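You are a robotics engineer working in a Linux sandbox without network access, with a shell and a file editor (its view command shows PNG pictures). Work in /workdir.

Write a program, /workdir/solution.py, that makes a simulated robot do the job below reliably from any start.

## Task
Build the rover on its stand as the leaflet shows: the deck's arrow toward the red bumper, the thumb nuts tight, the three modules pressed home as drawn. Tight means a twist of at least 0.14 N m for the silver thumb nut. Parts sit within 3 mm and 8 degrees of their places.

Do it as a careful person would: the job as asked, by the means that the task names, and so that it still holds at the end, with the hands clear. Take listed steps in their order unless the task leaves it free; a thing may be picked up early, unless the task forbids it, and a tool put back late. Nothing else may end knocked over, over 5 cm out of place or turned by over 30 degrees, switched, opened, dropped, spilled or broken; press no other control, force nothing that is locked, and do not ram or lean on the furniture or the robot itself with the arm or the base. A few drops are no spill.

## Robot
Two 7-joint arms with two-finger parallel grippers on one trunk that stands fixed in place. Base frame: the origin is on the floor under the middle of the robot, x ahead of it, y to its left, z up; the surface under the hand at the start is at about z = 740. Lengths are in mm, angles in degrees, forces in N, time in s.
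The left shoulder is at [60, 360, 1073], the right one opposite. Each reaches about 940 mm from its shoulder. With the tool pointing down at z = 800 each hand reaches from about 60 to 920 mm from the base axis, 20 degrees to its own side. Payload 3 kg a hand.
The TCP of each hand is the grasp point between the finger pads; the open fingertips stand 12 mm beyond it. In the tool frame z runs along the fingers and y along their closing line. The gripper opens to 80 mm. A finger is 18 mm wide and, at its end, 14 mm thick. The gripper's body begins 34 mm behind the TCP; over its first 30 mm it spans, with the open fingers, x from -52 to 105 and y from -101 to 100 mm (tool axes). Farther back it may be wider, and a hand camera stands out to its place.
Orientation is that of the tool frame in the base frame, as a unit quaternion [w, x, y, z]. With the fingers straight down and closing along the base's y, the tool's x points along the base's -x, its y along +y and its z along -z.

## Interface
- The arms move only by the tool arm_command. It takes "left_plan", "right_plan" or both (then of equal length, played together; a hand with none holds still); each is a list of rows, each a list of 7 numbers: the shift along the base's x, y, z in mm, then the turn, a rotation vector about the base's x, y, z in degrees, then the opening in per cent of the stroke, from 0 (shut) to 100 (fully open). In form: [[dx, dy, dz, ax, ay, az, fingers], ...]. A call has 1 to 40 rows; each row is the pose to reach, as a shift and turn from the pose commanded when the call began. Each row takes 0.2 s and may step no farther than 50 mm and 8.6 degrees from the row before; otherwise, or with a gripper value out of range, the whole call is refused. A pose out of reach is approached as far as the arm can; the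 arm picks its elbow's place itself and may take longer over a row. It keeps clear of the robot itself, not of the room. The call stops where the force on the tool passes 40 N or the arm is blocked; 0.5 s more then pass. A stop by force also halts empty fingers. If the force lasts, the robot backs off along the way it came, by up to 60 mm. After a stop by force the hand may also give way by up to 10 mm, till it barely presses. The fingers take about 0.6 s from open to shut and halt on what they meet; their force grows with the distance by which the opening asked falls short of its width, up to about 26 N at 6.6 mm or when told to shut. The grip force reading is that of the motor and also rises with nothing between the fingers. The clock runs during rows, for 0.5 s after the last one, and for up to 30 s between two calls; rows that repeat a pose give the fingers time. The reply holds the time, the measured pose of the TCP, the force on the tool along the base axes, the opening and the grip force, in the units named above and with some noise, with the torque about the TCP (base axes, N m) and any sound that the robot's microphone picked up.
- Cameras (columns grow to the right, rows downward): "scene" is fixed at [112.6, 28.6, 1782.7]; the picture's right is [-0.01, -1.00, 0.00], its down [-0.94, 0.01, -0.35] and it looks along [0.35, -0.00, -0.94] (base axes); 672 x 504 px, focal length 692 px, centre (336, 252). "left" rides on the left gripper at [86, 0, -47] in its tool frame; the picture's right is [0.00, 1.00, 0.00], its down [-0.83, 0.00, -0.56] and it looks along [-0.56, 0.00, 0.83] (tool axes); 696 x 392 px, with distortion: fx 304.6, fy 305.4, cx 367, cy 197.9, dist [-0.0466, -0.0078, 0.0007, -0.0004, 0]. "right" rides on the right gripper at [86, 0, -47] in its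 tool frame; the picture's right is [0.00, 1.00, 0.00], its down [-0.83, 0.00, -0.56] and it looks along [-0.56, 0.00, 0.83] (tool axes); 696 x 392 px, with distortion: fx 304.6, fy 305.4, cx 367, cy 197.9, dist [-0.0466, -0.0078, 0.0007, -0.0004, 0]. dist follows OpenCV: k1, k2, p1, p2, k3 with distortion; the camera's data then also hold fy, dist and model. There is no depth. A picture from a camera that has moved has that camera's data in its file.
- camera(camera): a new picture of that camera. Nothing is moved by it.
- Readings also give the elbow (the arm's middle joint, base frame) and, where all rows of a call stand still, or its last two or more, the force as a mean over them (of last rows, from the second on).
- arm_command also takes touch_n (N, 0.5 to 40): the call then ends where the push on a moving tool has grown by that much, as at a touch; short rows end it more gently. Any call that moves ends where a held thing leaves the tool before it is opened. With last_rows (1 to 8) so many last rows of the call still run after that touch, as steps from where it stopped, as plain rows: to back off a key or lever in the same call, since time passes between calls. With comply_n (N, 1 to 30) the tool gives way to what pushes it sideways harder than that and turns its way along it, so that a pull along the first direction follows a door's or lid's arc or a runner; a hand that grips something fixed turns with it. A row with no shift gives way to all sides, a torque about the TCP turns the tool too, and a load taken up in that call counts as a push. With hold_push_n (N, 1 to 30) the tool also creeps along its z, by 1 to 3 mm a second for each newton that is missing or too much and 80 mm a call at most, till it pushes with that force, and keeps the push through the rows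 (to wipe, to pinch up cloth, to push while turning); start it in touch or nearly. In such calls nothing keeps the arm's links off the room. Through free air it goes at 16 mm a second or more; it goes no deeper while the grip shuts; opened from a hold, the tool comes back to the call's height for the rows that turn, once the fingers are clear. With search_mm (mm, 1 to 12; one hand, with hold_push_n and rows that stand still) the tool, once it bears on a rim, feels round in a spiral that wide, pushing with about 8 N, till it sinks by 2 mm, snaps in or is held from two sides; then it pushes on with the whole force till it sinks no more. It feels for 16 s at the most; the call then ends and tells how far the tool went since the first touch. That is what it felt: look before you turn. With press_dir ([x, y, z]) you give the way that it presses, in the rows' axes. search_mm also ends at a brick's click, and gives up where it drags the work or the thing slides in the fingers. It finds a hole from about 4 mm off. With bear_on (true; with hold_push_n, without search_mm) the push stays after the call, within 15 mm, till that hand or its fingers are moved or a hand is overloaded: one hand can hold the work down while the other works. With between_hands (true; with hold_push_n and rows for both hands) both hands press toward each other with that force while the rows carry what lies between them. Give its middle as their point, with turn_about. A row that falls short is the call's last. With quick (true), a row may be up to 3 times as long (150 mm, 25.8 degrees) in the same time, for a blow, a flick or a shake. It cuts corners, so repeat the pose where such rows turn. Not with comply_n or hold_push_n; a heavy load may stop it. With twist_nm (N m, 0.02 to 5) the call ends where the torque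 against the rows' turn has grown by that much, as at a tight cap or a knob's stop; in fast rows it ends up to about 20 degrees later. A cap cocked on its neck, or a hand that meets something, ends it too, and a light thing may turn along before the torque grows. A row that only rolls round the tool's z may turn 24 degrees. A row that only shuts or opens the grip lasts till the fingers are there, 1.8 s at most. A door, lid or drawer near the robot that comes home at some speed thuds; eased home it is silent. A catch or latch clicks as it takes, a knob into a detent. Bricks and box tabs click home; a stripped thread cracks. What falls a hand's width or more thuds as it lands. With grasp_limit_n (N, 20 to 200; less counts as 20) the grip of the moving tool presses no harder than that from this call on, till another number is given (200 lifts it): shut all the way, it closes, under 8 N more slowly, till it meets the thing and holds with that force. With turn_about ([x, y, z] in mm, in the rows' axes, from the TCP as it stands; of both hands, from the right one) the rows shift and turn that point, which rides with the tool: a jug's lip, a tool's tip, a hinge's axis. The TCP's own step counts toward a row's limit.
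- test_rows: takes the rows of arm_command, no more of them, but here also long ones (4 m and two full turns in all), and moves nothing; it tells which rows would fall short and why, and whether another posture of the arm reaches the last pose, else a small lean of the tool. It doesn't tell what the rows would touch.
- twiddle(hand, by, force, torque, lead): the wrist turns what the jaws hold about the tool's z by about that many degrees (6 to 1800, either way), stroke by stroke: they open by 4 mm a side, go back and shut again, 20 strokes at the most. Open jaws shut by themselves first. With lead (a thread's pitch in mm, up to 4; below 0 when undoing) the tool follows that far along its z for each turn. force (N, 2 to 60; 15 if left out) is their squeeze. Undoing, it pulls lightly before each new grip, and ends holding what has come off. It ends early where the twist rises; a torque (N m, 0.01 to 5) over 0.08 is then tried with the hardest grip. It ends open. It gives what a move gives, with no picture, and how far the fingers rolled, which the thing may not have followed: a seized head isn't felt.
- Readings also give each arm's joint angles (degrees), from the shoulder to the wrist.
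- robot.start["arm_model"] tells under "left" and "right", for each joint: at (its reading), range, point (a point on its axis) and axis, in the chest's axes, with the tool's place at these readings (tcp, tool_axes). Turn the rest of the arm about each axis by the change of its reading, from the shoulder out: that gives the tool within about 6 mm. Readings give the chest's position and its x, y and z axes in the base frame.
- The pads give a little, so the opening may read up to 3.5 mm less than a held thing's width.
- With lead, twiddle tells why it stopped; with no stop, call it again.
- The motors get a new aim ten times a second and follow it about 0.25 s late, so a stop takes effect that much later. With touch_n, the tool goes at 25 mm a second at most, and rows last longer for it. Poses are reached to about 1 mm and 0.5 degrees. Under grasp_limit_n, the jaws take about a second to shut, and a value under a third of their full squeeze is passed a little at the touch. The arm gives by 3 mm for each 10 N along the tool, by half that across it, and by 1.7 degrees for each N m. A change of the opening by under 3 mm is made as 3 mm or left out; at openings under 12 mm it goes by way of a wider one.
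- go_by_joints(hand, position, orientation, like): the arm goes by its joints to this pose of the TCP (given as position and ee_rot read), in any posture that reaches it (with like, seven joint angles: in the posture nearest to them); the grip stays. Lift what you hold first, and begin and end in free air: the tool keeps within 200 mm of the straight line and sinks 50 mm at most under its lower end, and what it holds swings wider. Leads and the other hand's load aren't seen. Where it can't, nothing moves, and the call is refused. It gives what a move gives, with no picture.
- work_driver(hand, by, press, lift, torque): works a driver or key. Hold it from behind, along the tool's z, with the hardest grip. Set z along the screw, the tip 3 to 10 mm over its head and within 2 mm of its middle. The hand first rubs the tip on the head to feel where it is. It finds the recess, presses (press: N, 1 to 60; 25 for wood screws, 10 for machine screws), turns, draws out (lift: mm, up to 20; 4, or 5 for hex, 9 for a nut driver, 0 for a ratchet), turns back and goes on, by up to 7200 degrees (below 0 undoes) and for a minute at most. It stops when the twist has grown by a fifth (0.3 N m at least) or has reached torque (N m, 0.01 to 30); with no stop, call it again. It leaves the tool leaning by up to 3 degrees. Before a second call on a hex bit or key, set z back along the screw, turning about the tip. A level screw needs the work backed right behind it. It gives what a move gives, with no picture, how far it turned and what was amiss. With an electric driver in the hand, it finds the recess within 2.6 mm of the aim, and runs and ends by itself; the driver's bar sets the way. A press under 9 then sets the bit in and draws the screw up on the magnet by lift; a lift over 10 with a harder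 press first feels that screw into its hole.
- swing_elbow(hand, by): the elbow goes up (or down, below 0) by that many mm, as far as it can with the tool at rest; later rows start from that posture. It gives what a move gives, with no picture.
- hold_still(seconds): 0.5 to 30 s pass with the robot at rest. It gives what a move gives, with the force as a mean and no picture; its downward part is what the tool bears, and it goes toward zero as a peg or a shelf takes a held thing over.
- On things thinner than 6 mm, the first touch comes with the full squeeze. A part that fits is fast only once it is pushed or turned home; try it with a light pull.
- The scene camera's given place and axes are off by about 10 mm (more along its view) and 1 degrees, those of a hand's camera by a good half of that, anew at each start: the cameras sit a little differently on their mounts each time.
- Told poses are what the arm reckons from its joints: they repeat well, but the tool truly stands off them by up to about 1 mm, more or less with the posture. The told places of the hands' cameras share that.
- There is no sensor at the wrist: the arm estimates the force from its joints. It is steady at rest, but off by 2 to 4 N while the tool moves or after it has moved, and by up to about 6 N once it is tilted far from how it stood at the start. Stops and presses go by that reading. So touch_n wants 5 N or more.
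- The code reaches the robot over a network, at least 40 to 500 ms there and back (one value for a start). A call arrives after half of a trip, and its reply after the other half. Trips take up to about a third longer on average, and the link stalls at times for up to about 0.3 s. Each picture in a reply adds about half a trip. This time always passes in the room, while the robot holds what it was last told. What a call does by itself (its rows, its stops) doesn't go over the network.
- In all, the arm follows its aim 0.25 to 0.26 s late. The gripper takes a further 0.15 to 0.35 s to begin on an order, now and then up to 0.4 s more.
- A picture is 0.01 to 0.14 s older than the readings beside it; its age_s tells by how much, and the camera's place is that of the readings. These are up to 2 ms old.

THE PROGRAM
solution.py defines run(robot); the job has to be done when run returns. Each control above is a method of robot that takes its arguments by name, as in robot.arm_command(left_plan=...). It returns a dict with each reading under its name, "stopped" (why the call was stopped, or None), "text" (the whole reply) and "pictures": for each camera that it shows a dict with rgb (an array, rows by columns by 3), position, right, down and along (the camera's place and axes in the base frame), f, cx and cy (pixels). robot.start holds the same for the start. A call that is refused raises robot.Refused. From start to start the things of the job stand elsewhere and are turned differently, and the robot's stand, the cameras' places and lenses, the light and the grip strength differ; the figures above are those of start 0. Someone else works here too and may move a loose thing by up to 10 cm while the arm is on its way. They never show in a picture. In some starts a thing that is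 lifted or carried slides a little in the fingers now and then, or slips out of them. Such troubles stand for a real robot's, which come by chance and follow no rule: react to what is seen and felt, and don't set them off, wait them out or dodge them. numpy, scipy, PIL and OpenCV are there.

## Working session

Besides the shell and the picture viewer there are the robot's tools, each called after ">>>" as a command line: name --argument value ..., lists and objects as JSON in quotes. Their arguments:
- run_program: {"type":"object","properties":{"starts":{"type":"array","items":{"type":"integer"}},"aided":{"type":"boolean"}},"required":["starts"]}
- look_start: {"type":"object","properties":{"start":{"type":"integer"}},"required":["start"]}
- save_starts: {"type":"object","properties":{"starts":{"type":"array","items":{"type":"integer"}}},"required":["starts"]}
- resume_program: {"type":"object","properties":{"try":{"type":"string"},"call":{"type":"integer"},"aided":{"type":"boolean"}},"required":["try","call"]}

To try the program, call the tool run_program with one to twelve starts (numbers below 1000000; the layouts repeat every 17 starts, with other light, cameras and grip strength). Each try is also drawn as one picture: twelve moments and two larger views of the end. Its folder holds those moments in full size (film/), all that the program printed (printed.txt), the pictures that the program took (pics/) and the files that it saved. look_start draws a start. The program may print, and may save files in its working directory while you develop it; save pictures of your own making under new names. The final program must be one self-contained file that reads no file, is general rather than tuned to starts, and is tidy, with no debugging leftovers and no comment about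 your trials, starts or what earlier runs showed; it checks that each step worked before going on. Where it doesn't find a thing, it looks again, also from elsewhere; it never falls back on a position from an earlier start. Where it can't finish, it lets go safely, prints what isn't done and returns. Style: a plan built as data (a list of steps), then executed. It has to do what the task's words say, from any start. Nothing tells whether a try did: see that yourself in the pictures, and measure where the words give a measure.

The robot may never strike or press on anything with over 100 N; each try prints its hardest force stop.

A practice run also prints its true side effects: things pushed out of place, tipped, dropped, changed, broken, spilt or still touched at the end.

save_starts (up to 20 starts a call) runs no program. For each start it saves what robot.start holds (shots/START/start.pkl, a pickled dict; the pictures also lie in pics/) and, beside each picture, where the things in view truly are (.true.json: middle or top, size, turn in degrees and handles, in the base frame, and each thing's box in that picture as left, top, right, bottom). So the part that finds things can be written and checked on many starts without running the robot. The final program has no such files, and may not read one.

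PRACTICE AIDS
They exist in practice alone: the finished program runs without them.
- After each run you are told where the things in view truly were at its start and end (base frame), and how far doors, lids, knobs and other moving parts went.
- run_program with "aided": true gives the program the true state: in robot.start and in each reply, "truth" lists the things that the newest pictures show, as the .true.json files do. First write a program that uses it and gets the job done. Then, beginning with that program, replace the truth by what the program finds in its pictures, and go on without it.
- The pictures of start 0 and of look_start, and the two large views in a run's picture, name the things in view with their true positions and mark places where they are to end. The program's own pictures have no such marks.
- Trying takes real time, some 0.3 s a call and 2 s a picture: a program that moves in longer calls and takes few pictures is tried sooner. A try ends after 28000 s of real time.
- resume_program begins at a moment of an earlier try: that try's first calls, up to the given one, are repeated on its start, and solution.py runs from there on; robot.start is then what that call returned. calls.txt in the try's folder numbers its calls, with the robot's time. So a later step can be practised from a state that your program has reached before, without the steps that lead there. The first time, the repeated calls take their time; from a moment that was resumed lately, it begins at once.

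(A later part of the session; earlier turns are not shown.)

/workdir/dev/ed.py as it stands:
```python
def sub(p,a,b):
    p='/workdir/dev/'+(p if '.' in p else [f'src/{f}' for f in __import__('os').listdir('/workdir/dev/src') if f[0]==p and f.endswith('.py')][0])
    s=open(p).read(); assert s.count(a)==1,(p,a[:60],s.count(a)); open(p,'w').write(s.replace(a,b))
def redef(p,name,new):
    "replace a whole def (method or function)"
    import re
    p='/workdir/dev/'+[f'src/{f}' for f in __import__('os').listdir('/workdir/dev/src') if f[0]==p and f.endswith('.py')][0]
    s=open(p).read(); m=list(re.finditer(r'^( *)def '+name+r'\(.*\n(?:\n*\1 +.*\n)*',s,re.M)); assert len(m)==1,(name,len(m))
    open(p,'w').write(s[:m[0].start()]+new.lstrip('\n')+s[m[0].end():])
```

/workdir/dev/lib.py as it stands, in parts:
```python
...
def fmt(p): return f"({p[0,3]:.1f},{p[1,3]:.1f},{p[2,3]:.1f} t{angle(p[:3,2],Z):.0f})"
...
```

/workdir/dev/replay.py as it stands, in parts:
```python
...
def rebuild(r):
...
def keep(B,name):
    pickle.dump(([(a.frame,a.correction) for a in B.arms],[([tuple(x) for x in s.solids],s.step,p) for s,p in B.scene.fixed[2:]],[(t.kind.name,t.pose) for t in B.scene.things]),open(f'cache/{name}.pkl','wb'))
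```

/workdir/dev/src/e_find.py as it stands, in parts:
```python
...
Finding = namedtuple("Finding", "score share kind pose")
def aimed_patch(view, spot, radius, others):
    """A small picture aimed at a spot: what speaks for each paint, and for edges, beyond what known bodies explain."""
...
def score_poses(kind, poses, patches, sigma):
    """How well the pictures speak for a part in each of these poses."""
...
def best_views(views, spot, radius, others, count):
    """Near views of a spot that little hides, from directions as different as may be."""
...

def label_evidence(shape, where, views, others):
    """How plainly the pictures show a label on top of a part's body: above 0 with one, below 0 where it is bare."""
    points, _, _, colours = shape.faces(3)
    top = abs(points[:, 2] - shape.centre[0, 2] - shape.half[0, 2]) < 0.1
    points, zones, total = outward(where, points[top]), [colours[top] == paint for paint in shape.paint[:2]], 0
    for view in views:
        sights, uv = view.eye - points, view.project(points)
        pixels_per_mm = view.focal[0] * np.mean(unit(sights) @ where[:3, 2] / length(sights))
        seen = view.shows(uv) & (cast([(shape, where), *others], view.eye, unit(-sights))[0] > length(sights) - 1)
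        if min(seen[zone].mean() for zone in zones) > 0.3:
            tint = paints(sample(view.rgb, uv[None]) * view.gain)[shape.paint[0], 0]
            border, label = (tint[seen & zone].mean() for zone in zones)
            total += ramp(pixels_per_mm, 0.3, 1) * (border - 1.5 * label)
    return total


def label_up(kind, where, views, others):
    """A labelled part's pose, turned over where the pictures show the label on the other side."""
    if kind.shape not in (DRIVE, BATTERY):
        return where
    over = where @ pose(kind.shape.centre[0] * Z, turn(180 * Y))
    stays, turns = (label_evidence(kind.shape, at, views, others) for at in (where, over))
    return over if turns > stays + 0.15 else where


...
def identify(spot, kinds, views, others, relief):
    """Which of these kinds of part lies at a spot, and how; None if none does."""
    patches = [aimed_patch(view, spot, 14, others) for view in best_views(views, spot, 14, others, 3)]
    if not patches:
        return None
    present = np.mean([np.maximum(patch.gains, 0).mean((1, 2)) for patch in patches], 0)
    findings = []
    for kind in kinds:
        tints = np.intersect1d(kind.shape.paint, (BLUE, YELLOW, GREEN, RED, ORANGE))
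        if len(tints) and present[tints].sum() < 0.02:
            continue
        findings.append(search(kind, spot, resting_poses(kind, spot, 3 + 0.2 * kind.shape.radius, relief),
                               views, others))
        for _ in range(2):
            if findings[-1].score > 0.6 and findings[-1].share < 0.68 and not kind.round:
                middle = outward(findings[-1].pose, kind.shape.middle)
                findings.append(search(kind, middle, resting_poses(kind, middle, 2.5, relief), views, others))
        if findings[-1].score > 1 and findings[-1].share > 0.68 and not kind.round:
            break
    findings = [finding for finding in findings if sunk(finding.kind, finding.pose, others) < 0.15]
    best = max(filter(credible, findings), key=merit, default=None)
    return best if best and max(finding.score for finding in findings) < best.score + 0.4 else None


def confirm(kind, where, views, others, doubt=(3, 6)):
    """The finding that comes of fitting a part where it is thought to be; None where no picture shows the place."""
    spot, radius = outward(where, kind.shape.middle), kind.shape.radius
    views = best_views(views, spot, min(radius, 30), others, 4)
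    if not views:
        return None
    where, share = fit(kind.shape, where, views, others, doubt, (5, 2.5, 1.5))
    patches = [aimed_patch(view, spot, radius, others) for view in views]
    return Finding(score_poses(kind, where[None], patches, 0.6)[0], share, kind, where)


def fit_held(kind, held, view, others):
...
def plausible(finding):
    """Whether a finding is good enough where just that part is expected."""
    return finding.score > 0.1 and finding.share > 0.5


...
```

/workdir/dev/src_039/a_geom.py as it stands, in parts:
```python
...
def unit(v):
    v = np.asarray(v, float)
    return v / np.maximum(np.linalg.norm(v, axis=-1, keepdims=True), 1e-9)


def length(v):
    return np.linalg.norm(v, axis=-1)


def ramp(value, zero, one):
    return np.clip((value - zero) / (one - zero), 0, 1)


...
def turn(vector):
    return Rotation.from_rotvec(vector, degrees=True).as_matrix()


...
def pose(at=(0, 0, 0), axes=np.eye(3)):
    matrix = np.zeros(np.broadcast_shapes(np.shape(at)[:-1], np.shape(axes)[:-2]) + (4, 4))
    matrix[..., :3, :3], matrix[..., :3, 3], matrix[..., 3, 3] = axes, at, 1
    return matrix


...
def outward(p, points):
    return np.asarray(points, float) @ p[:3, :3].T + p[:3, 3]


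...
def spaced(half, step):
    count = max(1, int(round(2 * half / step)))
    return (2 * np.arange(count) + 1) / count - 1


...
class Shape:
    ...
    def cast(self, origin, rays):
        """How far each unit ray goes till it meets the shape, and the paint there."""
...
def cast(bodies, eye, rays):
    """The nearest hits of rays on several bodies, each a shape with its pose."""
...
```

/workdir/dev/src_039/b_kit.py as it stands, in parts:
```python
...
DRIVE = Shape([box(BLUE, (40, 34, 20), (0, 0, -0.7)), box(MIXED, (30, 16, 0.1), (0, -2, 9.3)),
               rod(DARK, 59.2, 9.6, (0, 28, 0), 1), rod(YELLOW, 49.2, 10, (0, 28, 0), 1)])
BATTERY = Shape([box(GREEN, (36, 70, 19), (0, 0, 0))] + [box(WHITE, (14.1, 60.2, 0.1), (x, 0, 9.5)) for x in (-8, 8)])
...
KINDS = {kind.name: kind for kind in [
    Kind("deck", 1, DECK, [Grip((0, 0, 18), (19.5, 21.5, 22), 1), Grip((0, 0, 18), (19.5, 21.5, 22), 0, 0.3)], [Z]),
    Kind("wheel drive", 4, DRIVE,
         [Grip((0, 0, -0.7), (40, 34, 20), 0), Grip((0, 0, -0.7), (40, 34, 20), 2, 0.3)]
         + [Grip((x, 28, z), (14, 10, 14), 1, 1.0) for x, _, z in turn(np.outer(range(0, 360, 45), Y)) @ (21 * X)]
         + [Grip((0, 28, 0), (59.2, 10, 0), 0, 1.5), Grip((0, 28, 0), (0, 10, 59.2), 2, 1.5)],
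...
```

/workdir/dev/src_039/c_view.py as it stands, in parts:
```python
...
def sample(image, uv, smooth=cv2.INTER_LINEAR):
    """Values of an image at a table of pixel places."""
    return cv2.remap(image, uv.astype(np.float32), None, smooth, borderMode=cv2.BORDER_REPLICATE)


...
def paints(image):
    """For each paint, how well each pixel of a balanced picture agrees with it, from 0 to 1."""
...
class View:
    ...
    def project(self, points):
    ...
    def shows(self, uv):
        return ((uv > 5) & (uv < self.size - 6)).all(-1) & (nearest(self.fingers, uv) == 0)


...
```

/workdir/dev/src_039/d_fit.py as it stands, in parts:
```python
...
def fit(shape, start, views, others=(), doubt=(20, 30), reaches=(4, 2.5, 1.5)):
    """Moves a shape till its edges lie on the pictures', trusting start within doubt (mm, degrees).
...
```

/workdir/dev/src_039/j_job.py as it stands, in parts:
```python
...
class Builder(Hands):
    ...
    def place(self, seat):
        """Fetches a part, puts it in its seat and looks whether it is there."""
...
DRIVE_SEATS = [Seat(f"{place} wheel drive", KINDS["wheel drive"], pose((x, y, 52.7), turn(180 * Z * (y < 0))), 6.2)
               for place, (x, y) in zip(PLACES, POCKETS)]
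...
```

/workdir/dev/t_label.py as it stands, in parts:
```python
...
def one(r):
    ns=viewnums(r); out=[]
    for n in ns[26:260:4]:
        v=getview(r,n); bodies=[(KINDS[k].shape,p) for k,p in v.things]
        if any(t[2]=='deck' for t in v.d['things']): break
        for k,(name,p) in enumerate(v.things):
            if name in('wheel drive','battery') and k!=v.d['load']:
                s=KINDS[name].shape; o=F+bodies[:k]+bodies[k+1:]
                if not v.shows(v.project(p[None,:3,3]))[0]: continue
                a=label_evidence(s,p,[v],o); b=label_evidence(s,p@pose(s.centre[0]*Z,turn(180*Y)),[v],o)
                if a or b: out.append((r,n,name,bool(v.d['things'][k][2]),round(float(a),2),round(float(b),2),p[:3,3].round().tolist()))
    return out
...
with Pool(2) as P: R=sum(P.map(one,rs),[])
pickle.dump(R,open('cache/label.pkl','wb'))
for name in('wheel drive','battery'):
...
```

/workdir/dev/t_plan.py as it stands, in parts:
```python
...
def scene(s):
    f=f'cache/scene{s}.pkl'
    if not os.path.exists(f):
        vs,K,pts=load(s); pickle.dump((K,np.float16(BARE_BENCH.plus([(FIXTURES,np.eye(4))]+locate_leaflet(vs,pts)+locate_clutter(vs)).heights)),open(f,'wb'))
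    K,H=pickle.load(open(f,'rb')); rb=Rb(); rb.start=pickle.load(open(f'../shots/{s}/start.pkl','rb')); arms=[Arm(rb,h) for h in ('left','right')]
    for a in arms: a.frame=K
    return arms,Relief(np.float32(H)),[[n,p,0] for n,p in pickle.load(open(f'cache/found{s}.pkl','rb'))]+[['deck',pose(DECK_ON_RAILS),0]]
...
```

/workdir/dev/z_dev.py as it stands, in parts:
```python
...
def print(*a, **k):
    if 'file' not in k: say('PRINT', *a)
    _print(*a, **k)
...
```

View /workdir/v/sheet.jpg

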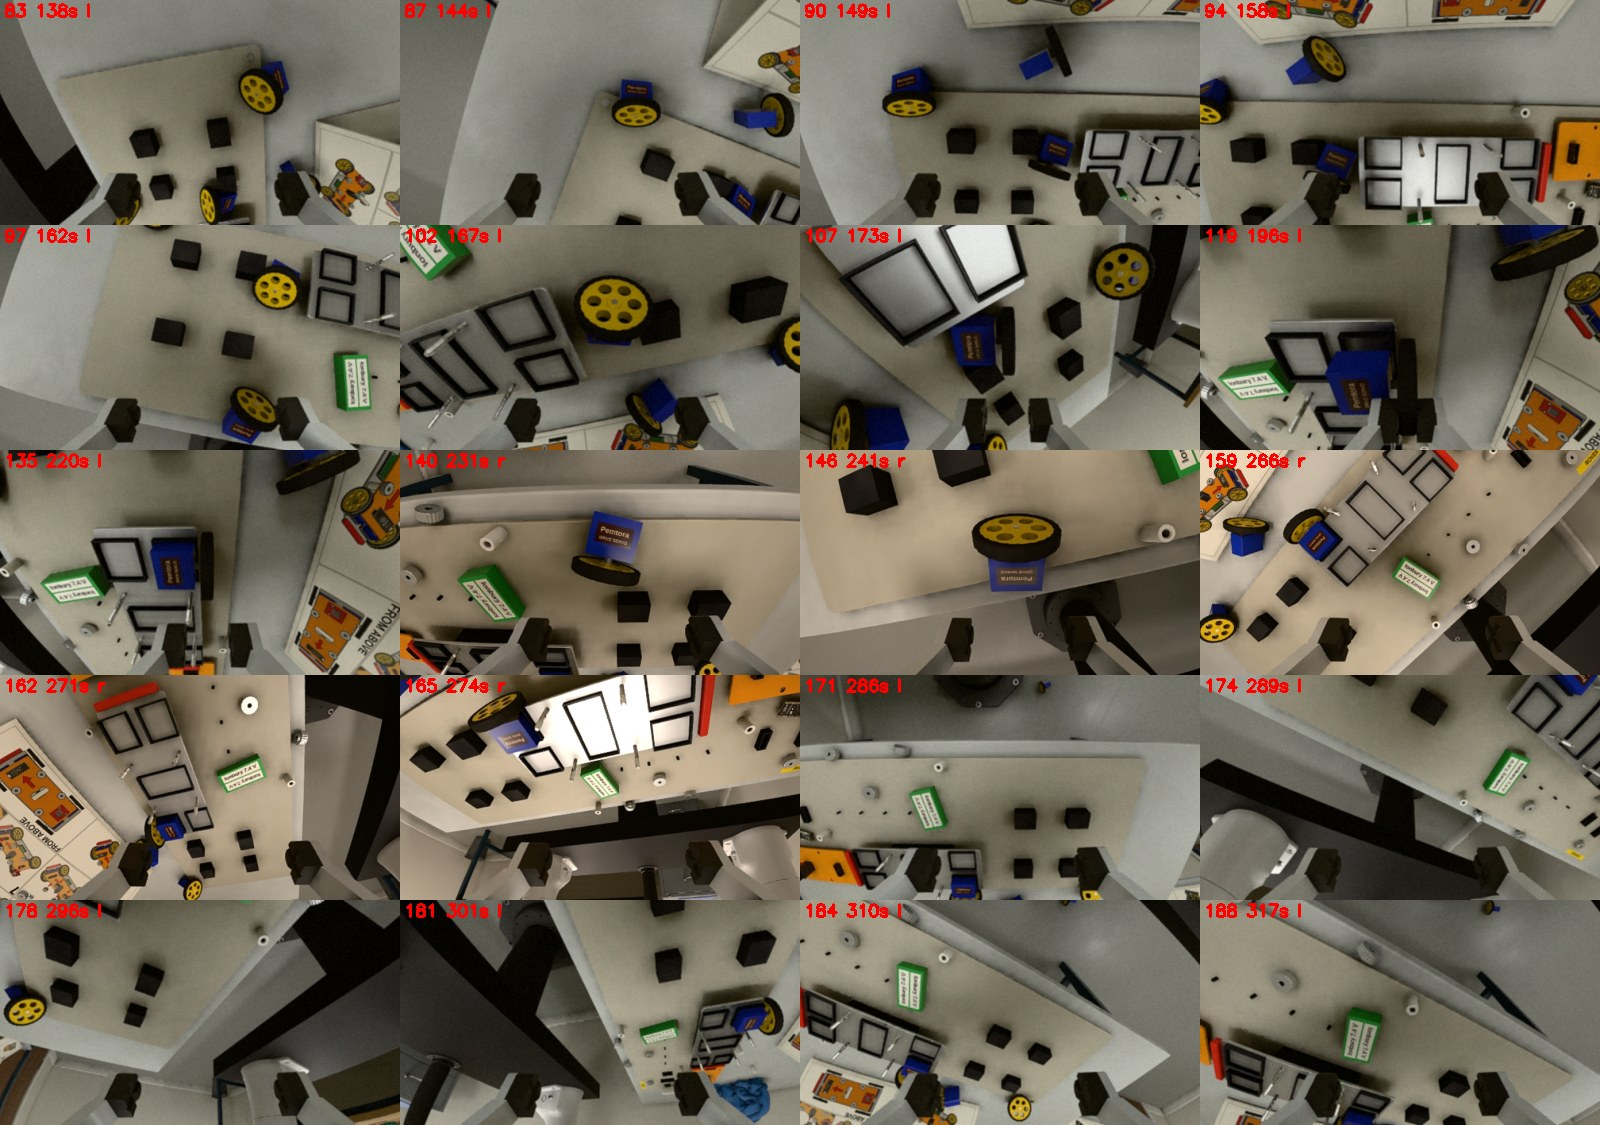

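```bash
cd /workdir/dev; cat ed.py; grep -n "def faces" -A22 src/a_geom.py; grep -n "def paints" -A18 src/c_view.py; grep -n "class View" -A60 src/c_view.py; cat build.sh; cat x_fresh.py x_drop.py
```

```text
def sub(p,a,b):
    p='/workdir/dev/'+(p if '.' in p else [f'src/{f}' for f in __import__('os').listdir('/workdir/dev/src') if f[0]==p and f.endswith('.py')][0])
    s=open(p).read(); assert s.count(a)==1,(p,a[:60],s.count(a)); open(p,'w').write(s.replace(a,b))
def redef(p,name,new):
    "replace a whole def (method or function)"
    import re
    p='/workdir/dev/'+[f'src/{f}' for f in __import__('os').listdir('/workdir/dev/src') if f[0]==p and f.endswith('.py')][0]
    s=open(p).read(); m=list(re.finditer(r'^( *)def '+name+r'\(.*\n(?:\n*\1 +.*\n)*',s,re.M)); assert len(m)==1,(name,len(m))
    open(p,'w').write(s[:m[0].start()]+new.lstrip('\n')+s[m[0].end():])
226:    def faces(self, step):
227-        """Points, normals, areas and paints on the bare surface."""
228-        rows = []
229-        for solid in self.solids:
230-            for k, s in itertools.product(range(3) if solid.axis < 0 else [solid.axis], (-1, 1)):
231-                normal, u, v = s * np.eye(3)[k], np.eye(3)[k - 1], np.eye(3)[k - 2]
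232-                us, vs = spaced(solid.half[k - 1], step), spaced(solid.half[k - 2], step)
233-                area = 4 * solid.half[k - 1] * solid.half[k - 2] / len(us) / len(vs)
234-                rows += [(solid.centre + (normal + a * u + b * v) * solid.half, normal, area, solid.paint)
235-                         for a in us for b in vs if solid.axis < 0 or a * a + b * b < 1]
236-            if solid.axis >= 0:
237-                k = solid.axis
238-                around, along = ring(solid, step)[0], spaced(solid.half[k], step)
239-                area = 4 * np.pi * solid.half[k - 1] * solid.half[k] / len(around) / len(along)
240-                rows += [(solid.centre + (r + a * np.eye(3)[k]) * solid.half, r, area, solid.paint)
241-                         for r in around for a in along]
242-        points, normals, areas, paints = map(np.array, zip(*rows))
243-        bare = self.distance(points + 0.02 * normals) > 0
244-        return points[bare], normals[bare], areas[bare], paints[bare]
245-
246-
247-def cast(bodies, eye, rays):
248-    """The nearest hits of rays on several bodies, each a shape with its pose."""
25:def paints(image):
26-    """For each paint, how well each pixel of a balanced picture agrees with it, from 0 to 1."""
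27-    hue, colour, bright = cv2.split(cv2.cvtColor(np.asarray(image, np.float32), cv2.COLOR_RGB2HSV))
28-
29-    def tint(middle, wide, least):
30-        near = ramp(abs((hue - middle + 180) % 360 - 180), wide + 4, wide - 4)
31-        return near * ramp(colour, least, least + 0.15) * ramp(colour * bright, 80 * least, 140 * least)
32-
33-    maps = {BLUE: tint(238, 28, 0.2), YELLOW: tint(56, 13, 0.5), GREEN: tint(135, 35, 0.25),
34-            RED: tint(358, 20, 0.3), ORANGE: tint(31, 12, 0.4)}
35-    plain = 1 - np.max(list(maps.values()), axis=0)
36-    maps[DARK] = ramp(bright, 105, 60) * plain
37-    maps[PALE] = maps[WHITE] = maps[METAL] = ramp(bright, 50, 95) * plain
38-    maps[MIXED] = 1 - np.maximum(maps[BLUE], 0.7 * maps[PALE])
39-    return np.array([maps[k] for k in sorted(maps)], np.float32)
40-
41-
42-def slopes(image):
43-    """The structure tensor of a colour picture: its trace, and its direction as a complex number."""
53:class View:
54-    """A picture of a hand camera, with the poses of the camera and of the tool."""
55-
56-    def __init__(self, picture, mount, opening):
57-        self.rgb, self.opening = picture["rgb"], opening
58-        self.size = np.array(self.rgb.shape[1::-1])
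59-        self.focal = np.array([picture["f"], picture.get("fy", picture["f"])])
60-        self.principal = np.array([picture["cx"], picture["cy"]])
61-        self.dist = np.array(picture.get("dist", np.zeros(5)), float)
62-        self.pose = self.told = camera_pose(picture)
63-        self.tool = self.told_tool = self.told @ inverse(mount)
64-        pixels = self.rgb[::4, ::4].reshape(-1, 3) + 1.0
65-        pale = (pixels.min(1) > 0.55 * pixels.max(1)) & (pixels.max(1) > 0.5 * np.percentile(pixels.max(1), 80))
66-        self.gain = np.float32(COLOURS[PALE, 0] / np.median(pixels[pale] if pale.any() else pixels, axis=0))
67-
68-    def placed(self, frame, correction):
69-        """Gives the poses in another frame, the camera's with its calibration."""
70-        self.pose, self.tool = inverse(frame) @ self.told @ correction, inverse(frame) @ self.told_tool
71-        self.__dict__.pop("fingers", None)
72-        return self
73-
74-    @property
75-    def eye(self):
76-        return self.pose[:3, 3]
77-
78-    @property
79-    def balanced(self):
80-        """The picture scaled so that its pale parts are a middling grey."""
81-        return self.rgb * self.gain
82-
83-    def project(self, points):
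84-        c = inward(self.pose, points)
85-        depth = np.maximum(c[..., 2], 1)
86-        x, y = c[..., 0] / depth, c[..., 1] / depth
87-        k1, k2, p1, p2, k3 = self.dist
88-        r2 = np.minimum(x * x + y * y, 3.2)
89-        gain = 1 + r2 * (k1 + r2 * (k2 + r2 * k3)) + np.clip(2 * p1 * y + 2 * p2 * x, -0.1, 0.1)
90-        return np.stack([x * gain + p2 * r2, y * gain + p1 * r2], -1) * self.focal + self.principal
91-
92-    def rays(self, uv):
93-        """Unit rays of pixels, in the camera's axes."""
94-        matrix = np.r_[np.c_[np.diag(self.focal), self.principal], [Z]]
95-        flat = cv2.undistortPointsIter(np.array(uv, float).reshape(-1, 1, 2), matrix, self.dist, None, None,
96-                                       (cv2.TERM_CRITERIA_COUNT, 20, 0)).reshape(-1, 2)
97-        return unit(np.c_[flat, np.ones(len(flat))])
98-
99-    def cover(self, bodies, margin):
100-        """A mask of the pixels that show these bodies, each a shape with its pose."""
101-        mask = np.zeros(self.rgb.shape[:2], np.uint8)
102-        for shape, where in bodies:
103-            for rim in shape.rims:
104-                points = outward(where, rim)
105-                points = points[inward(self.pose, points)[:, 2] > 15]
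106-                if len(points):
107-                    cv2.fillConvexPoly(mask, cv2.convexHull(np.rint(self.project(points)).astype(np.int32)), 1)
108-        return grow(mask, margin)
109-
110-    @cached_property
111-    def fingers(self):
112-        return self.cover([(FINGER, self.tool @ finger) for finger in finger_poses(self.opening)], 4)
113-
#!/usr/bin/env bash
# build.sh            -> final solution;  build.sh dev "python lines" [extra file] -> with logging wrapper
cd /workdir/dev
cat src/*.py > ../solution.py
if [ "$1" = dev ]; then cat z_dev.py >> ../solution.py; [ -n "$3" ] && cat $3 >> ../solution.py; echo "$2" >> ../solution.py; fi
python -m py_compile ../solution.py && wc -l ../solution.py
_Builder = Builder
def fresh(robot):
    """Starts the job anew in a resumed state of a final-build try."""
    now = robot.start; robot.start = pickle.load(open(SAVED, 'rb')); b = Builder(robot)
    for a in b.arms:
        a.reply = now; a.commanded = tool_pose(now, a.side); a.jaws = float(a.reading('opening'))
    for a in b.arms:
        if a.tool[2, 3] < 1000: a.slide(at_height(a.tool, 1000))
        a.set_jaws(STROKE)
    return b
def _run(robot):
    b = fresh(robot)
    for step in PLAN:
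        if not attempt(b, step) and step.needed: break
    if UNTIL > 50: b.withdraw()
_swing, _RD, _DROPS = Arm.swing, np.random.default_rng(), [0]
def _dropping(self, goal, like=None):
    if self.load and like is None and _DROPS[0] < 6 and _RD.random() < (0.4 if self.load.kind.count == 1 else 0.2):
        u = _RD.random(); _DROPS[0] += 1
        q = (1 - u) * self.reading("joint angles") + u * self.posture(goal)
        _swing(self, (inverse(self.frame) @ self.linkage.forward(q[None])[0])[0], q)
        say('DROP', self.load.kind.name, fmt(self.tool @ self.held))
        self.play([self.aim] * 3, self.reading("opening") + 14)
        self.play([self.aim] * 3, 0)
        raise Setback("test drop")
    return _swing(self, goal, like)
Arm.swing = _dropping
def print(*a, **k):
    if 'file' in k: return _print(*a, **k)
    say('PRINT', *a)
    if a[0].startswith(('Not done', 'The rover')): _print(*[x[:60] for x in a])
```

```bash
cd /workdir/dev; cat > /tmp/e1.py <<'EOF'
from ed import *
redef('e','label_evidence','''
def label_evidence(shape, where, views, others):
    """How plainly the pictures show a label on top of a part's body: above 0 with one, below 0 where it is bare."""
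    across = np.array(list(itertools.product(*(spaced(half, 3) for half in shape.half[0, :2]), [1])))
    points = shape.centre[0] + across * shape.half[0]
    labelled = np.any([np.all(abs(points - solid.centre) < solid.half + 0.1 * Z, 1) for solid in shape.solids[1:]], 0)
    points, total = outward(where, points + 0.1 * Z), 0
    for view in views:
        sights, uv = view.eye - points, view.project(points)
        pixels_per_mm, seen = view.focal[0] * np.mean(unit(sights) @ where[:3, 2] / length(sights)), view.shows(uv)
        if pixels_per_mm > 0.3 and seen.any():
            seen &= cast([(shape, where), *others], view.eye, unit(-sights))[0] > length(sights) - 1
            if min(seen[labelled].mean(), seen[~labelled].mean()) > 0.3:
                bare = paints(sample(view.rgb, uv[None]) * view.gain)[shape.paint[0], 0]
                total += ramp(pixels_per_mm, 0.3, 1) * (bare[seen & ~labelled].mean() - 1.5 * bare[seen & labelled].mean())
    return total
''')
redef('e','label_up','''
def label_up(finding, views, others):
    """A finding, turned over where the pictures show that its part has the label on the other side."""
    shape = finding.kind.shape
    if shape not in (DRIVE, BATTERY):
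        return finding
    over = finding.pose @ pose(shape.centre[0] * Z, turn(180 * Y))
    stays, turns = (label_evidence(shape, where, views, others) for where in (finding.pose, over))
    return finding._replace(pose=over) if turns > stays + 0.3 else finding
''')
sub('e','''    best = max(filter(credible, findings), key=merit, default=None)
    return best if best and max(finding.score for finding in findings) < best.score + 0.4 else None
''','''    best = max(filter(credible, findings), key=merit, default=None)
    if best and max(finding.score for finding in findings) < best.score + 0.4:
        return label_up(best, views, others)
    return None
''')
redef('e','confirm','''
def confirm(kind, where, views, others, doubt=(3, 6)):
    """The finding that comes of fitting a part where it is thought to be; None where no picture shows the place."""
    spot, radius = outward(where, kind.shape.middle), kind.shape.radius
    chosen = best_views(views, spot, min(radius, 30), others, 4)
    if not chosen:
        return None
    where, share = fit(kind.shape, where, chosen, others, doubt, (5, 2.5, 1.5))
    patches = [aimed_patch(view, spot, radius, others) for view in chosen]
    return label_up(Finding(score_poses(kind, where[None], patches, 0.6)[0], share, kind, where), views, others)
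''')
EOF
python /tmp/e1.py; grep -n "def spaced" -A5 src/a_geom.py; grep -n "class Shape" -A22 src/a_geom.py; sed -i 's/cache\/label.pkl/cache\/label2.pkl/' t_label.py; time python t_label.py
```

```text
137:def spaced(half, step):
138-    count = max(1, int(round(2 * half / step)))
139-    return (2 * np.arange(count) + 1) / count - 1
140-
141-
142-def ring(solid, step):
150:class Shape:
151-    """A rigid thing made of boxes and rods, with sample points on its edges and faces."""
152-
153-    def __init__(self, solids, step=2.0):
154-        self.solids, self.step = solids, step
155-        self.paint, self.centre, self.half, self.axis = map(np.array, zip(*solids))
156-        self.low, self.high = (self.centre - self.half).min(0), (self.centre + self.half).max(0)
157-        self.middle, self.radius = (self.low + self.high) / 2, length(self.high - self.low) / 2
158-
159-    def cast(self, origin, rays):
160-        """How far each unit ray goes till it meets the shape, and the paint there."""
161-        depth, paint = np.full(len(rays), np.inf), np.full(len(rays), PALE)
162-        offsets = origin - self.centre
163-        grazing = (offsets @ rays.T) ** 2 > np.sum(offsets ** 2 - self.half ** 2, 1)[:, None]
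164-        for index in np.flatnonzero(grazing.any(1)):
165-            solid, o, near = self.solids[index], offsets[index, :, None], np.flatnonzero(grazing[index])
166-            d = rays[near].T.copy()
167-            d[abs(d) < 1e-9] = 1e-9
168-            enter, leave = -o / d - solid.half[:, None] / abs(d), -o / d + solid.half[:, None] / abs(d)
169-            if solid.axis >= 0:
170-                flat = np.arange(3) != solid.axis
171-                a, b = np.sum(d[flat] ** 2, 0), np.sum(o[flat] * d[flat], 0)
172-                square = b * b - a * (np.sum(o[flat] ** 2) - solid.half[solid.axis - 1] ** 2)
wheel drive True 1177 [-0.22  0.04  0.13  0.48  0.79  0.98  1.  ] neg 1
wheel drive False 209 [-0.99 -0.26  0.03  0.3   0.79  1.    1.  ] neg 3
battery True 184 [0.   0.04 0.18 0.45 0.66 0.87 0.97] neg 0
battery False 211 [0.   0.   0.03 0.21 0.49 0.84 1.  ] neg 0
4
('26/220', 112, 'wheel drive', False, 0.0, 0.28, [-220.0, -15.0, 30.0])
('26/220', 176, 'wheel drive', False, 0.0, 0.81, [-220.0, -15.0, 30.0])
('26/220', 210, 'wheel drive', False, 0.0, 0.99, [-220.0, -15.0, 30.0])
('27/241', 787, 'wheel drive', True, -0.22, 0.0, [84.0, 26.0, 53.0])Traceback (most recent call last):
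  File "/tmp/e1.py", line 1, in <module>
    from ed import *
ModuleNotFoundError: No module named 'ed'

real	0m30.818s
user	0m54.168s
sys	0m0.871s
```

```bash
cd /workdir/dev; PYTHONPATH=. python /tmp/e1.py; time python t_label.py
cat > /tmp/t693.py <<'EOF'
from replay import *
B=rebuild('39/693')
print([(t.kind.name,fmt(t.pose)) for t in B.scene.things if t.kind.name=='wheel drive'])
print([n for n in B.ns if 255<n<400])
keep(B,'k693')
k=KINDS['wheel drive']; F=B.scene.fixed
for n in [n for n in B.ns if 340<n<400]:
    v=B.v(n)
    for s in DRIVE_SEATS:
        if v.shows(v.project(s.pose[None,:3,3]))[0]:
            f=confirm(k,s.pose,[v],F,(1.5,3))
            if f and plausible(f): print(n,s.name,round(f.score,2),round(f.share,2),fmt(f.pose))
EOF
PYTHONPATH=. python /tmp/t693.py
```

```text
wheel drive True 1179 [-0.28  0.04  0.14  0.46  0.7   0.96  1.  ] neg 1
wheel drive False 211 [-0.9  -0.21  0.04  0.29  0.62  0.95  1.  ] neg 3
battery True 184 [0.   0.04 0.18 0.46 0.62 0.85 0.94] neg 0
battery False 210 [0.   0.01 0.03 0.2  0.49 0.81 1.  ] neg 0
5
('26/220', 112, 'wheel drive', False, 0.0, 0.24, [-220.0, -15.0, 30.0])
('26/220', 176, 'wheel drive', False, 0.0, 0.69, [-220.0, -15.0, 30.0])
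('26/220', 210, 'wheel drive', False, 0.0, 0.9, [-220.0, -15.0, 30.0])
('27/241', 787, 'wheel drive', True, -0.28, 0.0, [84.0, 26.0, 53.0])
('27/241', 960, 'wheel drive', True, -0.12, 0.0, [84.0, 26.0, 53.0])
real	0m6.410s
user	0m10.904s
sys	0m0.234s
Traceback (most recent call last):
  File "/tmp/t693.py", line 1, in <module>
    from replay import *
  File "/workdir/dev/replay.py", line 2, in <module>
    from lib import *
  File "/workdir/dev/lib.py", line 3, in <module>
    for _f in sorted(glob.glob('/workdir/dev/src/*.py')): exec(compile(open(_f).read(),_f,'exec'))
                                                          ~~~~^^^^^^^^^^^^^^^^^^^^^^^^^^^^^^^^^^^^
  File "/workdir/dev/src/a_geom.py", line 11, in <module>
    import cv2
ModuleNotFoundError: No module named 'cv2'
```

```bash
cd /workdir/dev; PYTHONPATH=.:$PYTHONPATH python /tmp/t693.py
```

```text
[('wheel drive', '(-315.6,105.5,17.4 t37)'), ('wheel drive', '(-210.0,70.3,22.2 t16)'), ('wheel drive', '(-198.8,-119.1,39.6 t11)'), ('wheel drive', '(-309.4,-125.7,24.0 t25)')]
[261, 265, 268, 273, 277, 280, 283, 286, 291, 296, 307, 314, 318, 329, 344, 349, 352, 355, 359, 363, 373, 384, 389, 395]
344 front left wheel drive 0.69 0.63 (83.6,25.5,53.0 t0)
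344 rear right wheel drive 0.32 0.84 (-84.0,-26.1,52.7 t1)
349 rear left wheel drive 0.8 0.9 (-84.2,25.5,52.9 t0)
349 front left wheel drive 0.97 0.76 (83.9,25.7,52.8 t1)
349 rear right wheel drive 0.67 0.78 (-84.5,-26.0,52.5 t0)
349 front right wheel drive 0.86 0.58 (83.7,-25.5,51.2 t178)
352 front left wheel drive 1.09 0.87 (84.0,26.0,52.6 t0)
352 rear right wheel drive 1.0 0.89 (-84.2,-25.7,52.6 t0)
352 front right wheel drive 0.87 0.63 (84.0,-25.0,51.3 t179)
355 front left wheel drive 1.18 0.83 (83.7,26.0,52.6 t1)
355 front right wheel drive 0.64 0.64 (83.6,-25.3,51.6 t178)
363 rear right wheel drive 0.86 0.82 (-84.3,-25.1,52.3 t0)
373 rear left wheel drive 0.97 0.85 (-84.4,25.8,52.8 t0)
373 front left wheel drive 0.67 0.69 (83.8,26.0,52.5 t0)
373 rear right wheel drive 0.6 0.66 (-84.3,-25.8,52.6 t0)
384 rear left wheel drive 0.89 0.8 (-84.2,25.8,52.6 t0)
384 front left wheel drive 1.04 0.89 (83.6,25.9,52.5 t1)
384 rear right wheel drive 0.86 0.77 (-84.2,-25.6,52.4 t0)
389 front left wheel drive 0.8 0.7 (83.4,25.0,52.2 t0)
389 front right wheel drive 0.78 0.54 (83.9,-25.7,51.7 t179)
395 front left wheel drive 0.74 0.81 (83.5,26.3,52.7 t0)
```

```bash
cd /workdir/runs/039_start681; python - <<'EOF'
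L=[l.split() for l in open('calls.txt')]
t=0; out=[]
for n,s,_,name in L:
    s=float(s); out.append((f"\n{n}:" if name=='go_by_joints' else '')+name[0]+f"{s-t:.1f}"); t=s
print(' '.join(out[-215:]))
EOF
```

```text
a3.2 a1.0 a1.5 a3.3 a1.4 a3.3 a1.0 a1.4 a3.3 a1.4 a3.2 a1.0 a1.5 a3.2 a1.9 a3.2 a1.0 a1.4 a3.3 a1.2 a3.2 a1.1 a1.6 a3.2 a1.5 a3.2 a1.0 a1.5 a1.0 a1.4 a1.0 a1.5 a1.0 a1.8 a1.9 
1053:g3.2 a1.0 h1.1 c0.1 a1.4 
1058:g2.1 h1.2 c0.1 a2.5 a1.6 a0.8 a1.5 a1.5 a1.0 a1.7 
1068:g2.6 a1.3 h1.1 c0.1 a1.5 a0.9 a0.8 a0.8 a0.8 a0.9 a0.8 a0.8 a0.9 a0.8 a0.8 a0.9 a0.8 a0.8 a0.8 a0.9 a0.8 a0.8 a0.9 a0.8 a0.8 a0.9 a0.8 a0.8 a1.9 a1.6 a1.8 h1.1 c0.2 
1101:g2.7 
1102:g3.5 a1.8 a2.0 a1.3 
1106:g2.4 a1.4 a2.0 a0.9 a0.8 a0.8 a0.9 a0.8 a0.8 a0.9 a0.8 a0.8 a0.8 a0.9 a0.8 a1.2 a1.9 h2.1 
1124:g2.4 a1.8 a1.7 
1127:g3.2 a1.7 h1.1 c0.1 a1.7 
1132:g2.9 h1.2 c0.1 a2.0 a1.6 a1.5 a1.4 a1.1 a1.9 
1141:g2.2 a1.7 h1.1 c0.1 a1.5 a0.9 a0.8 a0.8 a0.8 a0.9 a0.8 a0.8 a0.9 a0.8 a0.8 a0.9 a0.8 a0.8 a1.4 a1.3 a1.8 
1162:g8.3 
1163:g2.1 h1.1 c0.1 a1.7 
1167:g1.4 h1.1 c0.1 a2.0 a1.6 a1.9 a1.5 a1.0 a1.3 
1176:g2.7 a1.6 h1.1 c0.1 a2.1 a1.4 a1.8 
1183:g2.1 h1.1 c0.1 
1186:g2.1 a1.0 h1.1 c0.1 a2.1 a1.6 a2.0 a1.4 a1.1 a2.0 
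1196:g3.9 a1.3 h1.1 c0.1 a1.5 a0.8 a0.9 a0.8 a0.8 a0.9 a0.8 a0.8 a0.8 a0.9 a0.8 a0.8 a0.9 a0.8 a1.4 a1.5 a1.8 a1.4 
1218:g3.8 
1219:g2.2 h1.1 c0.2 
1222:g3.5 h1.1 c0.1 
1225:g1.3 h1.1 c0.1 
1228:g5.3 h1.1 c0.1 h7.0 
1232:g3.0
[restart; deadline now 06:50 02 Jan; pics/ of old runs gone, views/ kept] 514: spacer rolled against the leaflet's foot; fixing
solution.py = DEV build (x_fresh.py; resume 032_start514 @144) until rebuilt
Run 034 = that resume (views + ck with the spacer at the leaflet's foot)
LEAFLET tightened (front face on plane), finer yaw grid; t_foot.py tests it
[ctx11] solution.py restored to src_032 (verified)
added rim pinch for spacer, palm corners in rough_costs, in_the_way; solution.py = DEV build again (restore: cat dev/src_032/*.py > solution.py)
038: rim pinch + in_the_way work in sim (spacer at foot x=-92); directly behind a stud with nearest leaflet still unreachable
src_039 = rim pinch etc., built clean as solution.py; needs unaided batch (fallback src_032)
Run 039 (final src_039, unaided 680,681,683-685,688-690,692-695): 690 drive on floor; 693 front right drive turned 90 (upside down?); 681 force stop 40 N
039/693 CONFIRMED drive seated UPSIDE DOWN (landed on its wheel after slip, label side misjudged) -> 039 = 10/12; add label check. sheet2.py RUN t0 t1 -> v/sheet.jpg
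```

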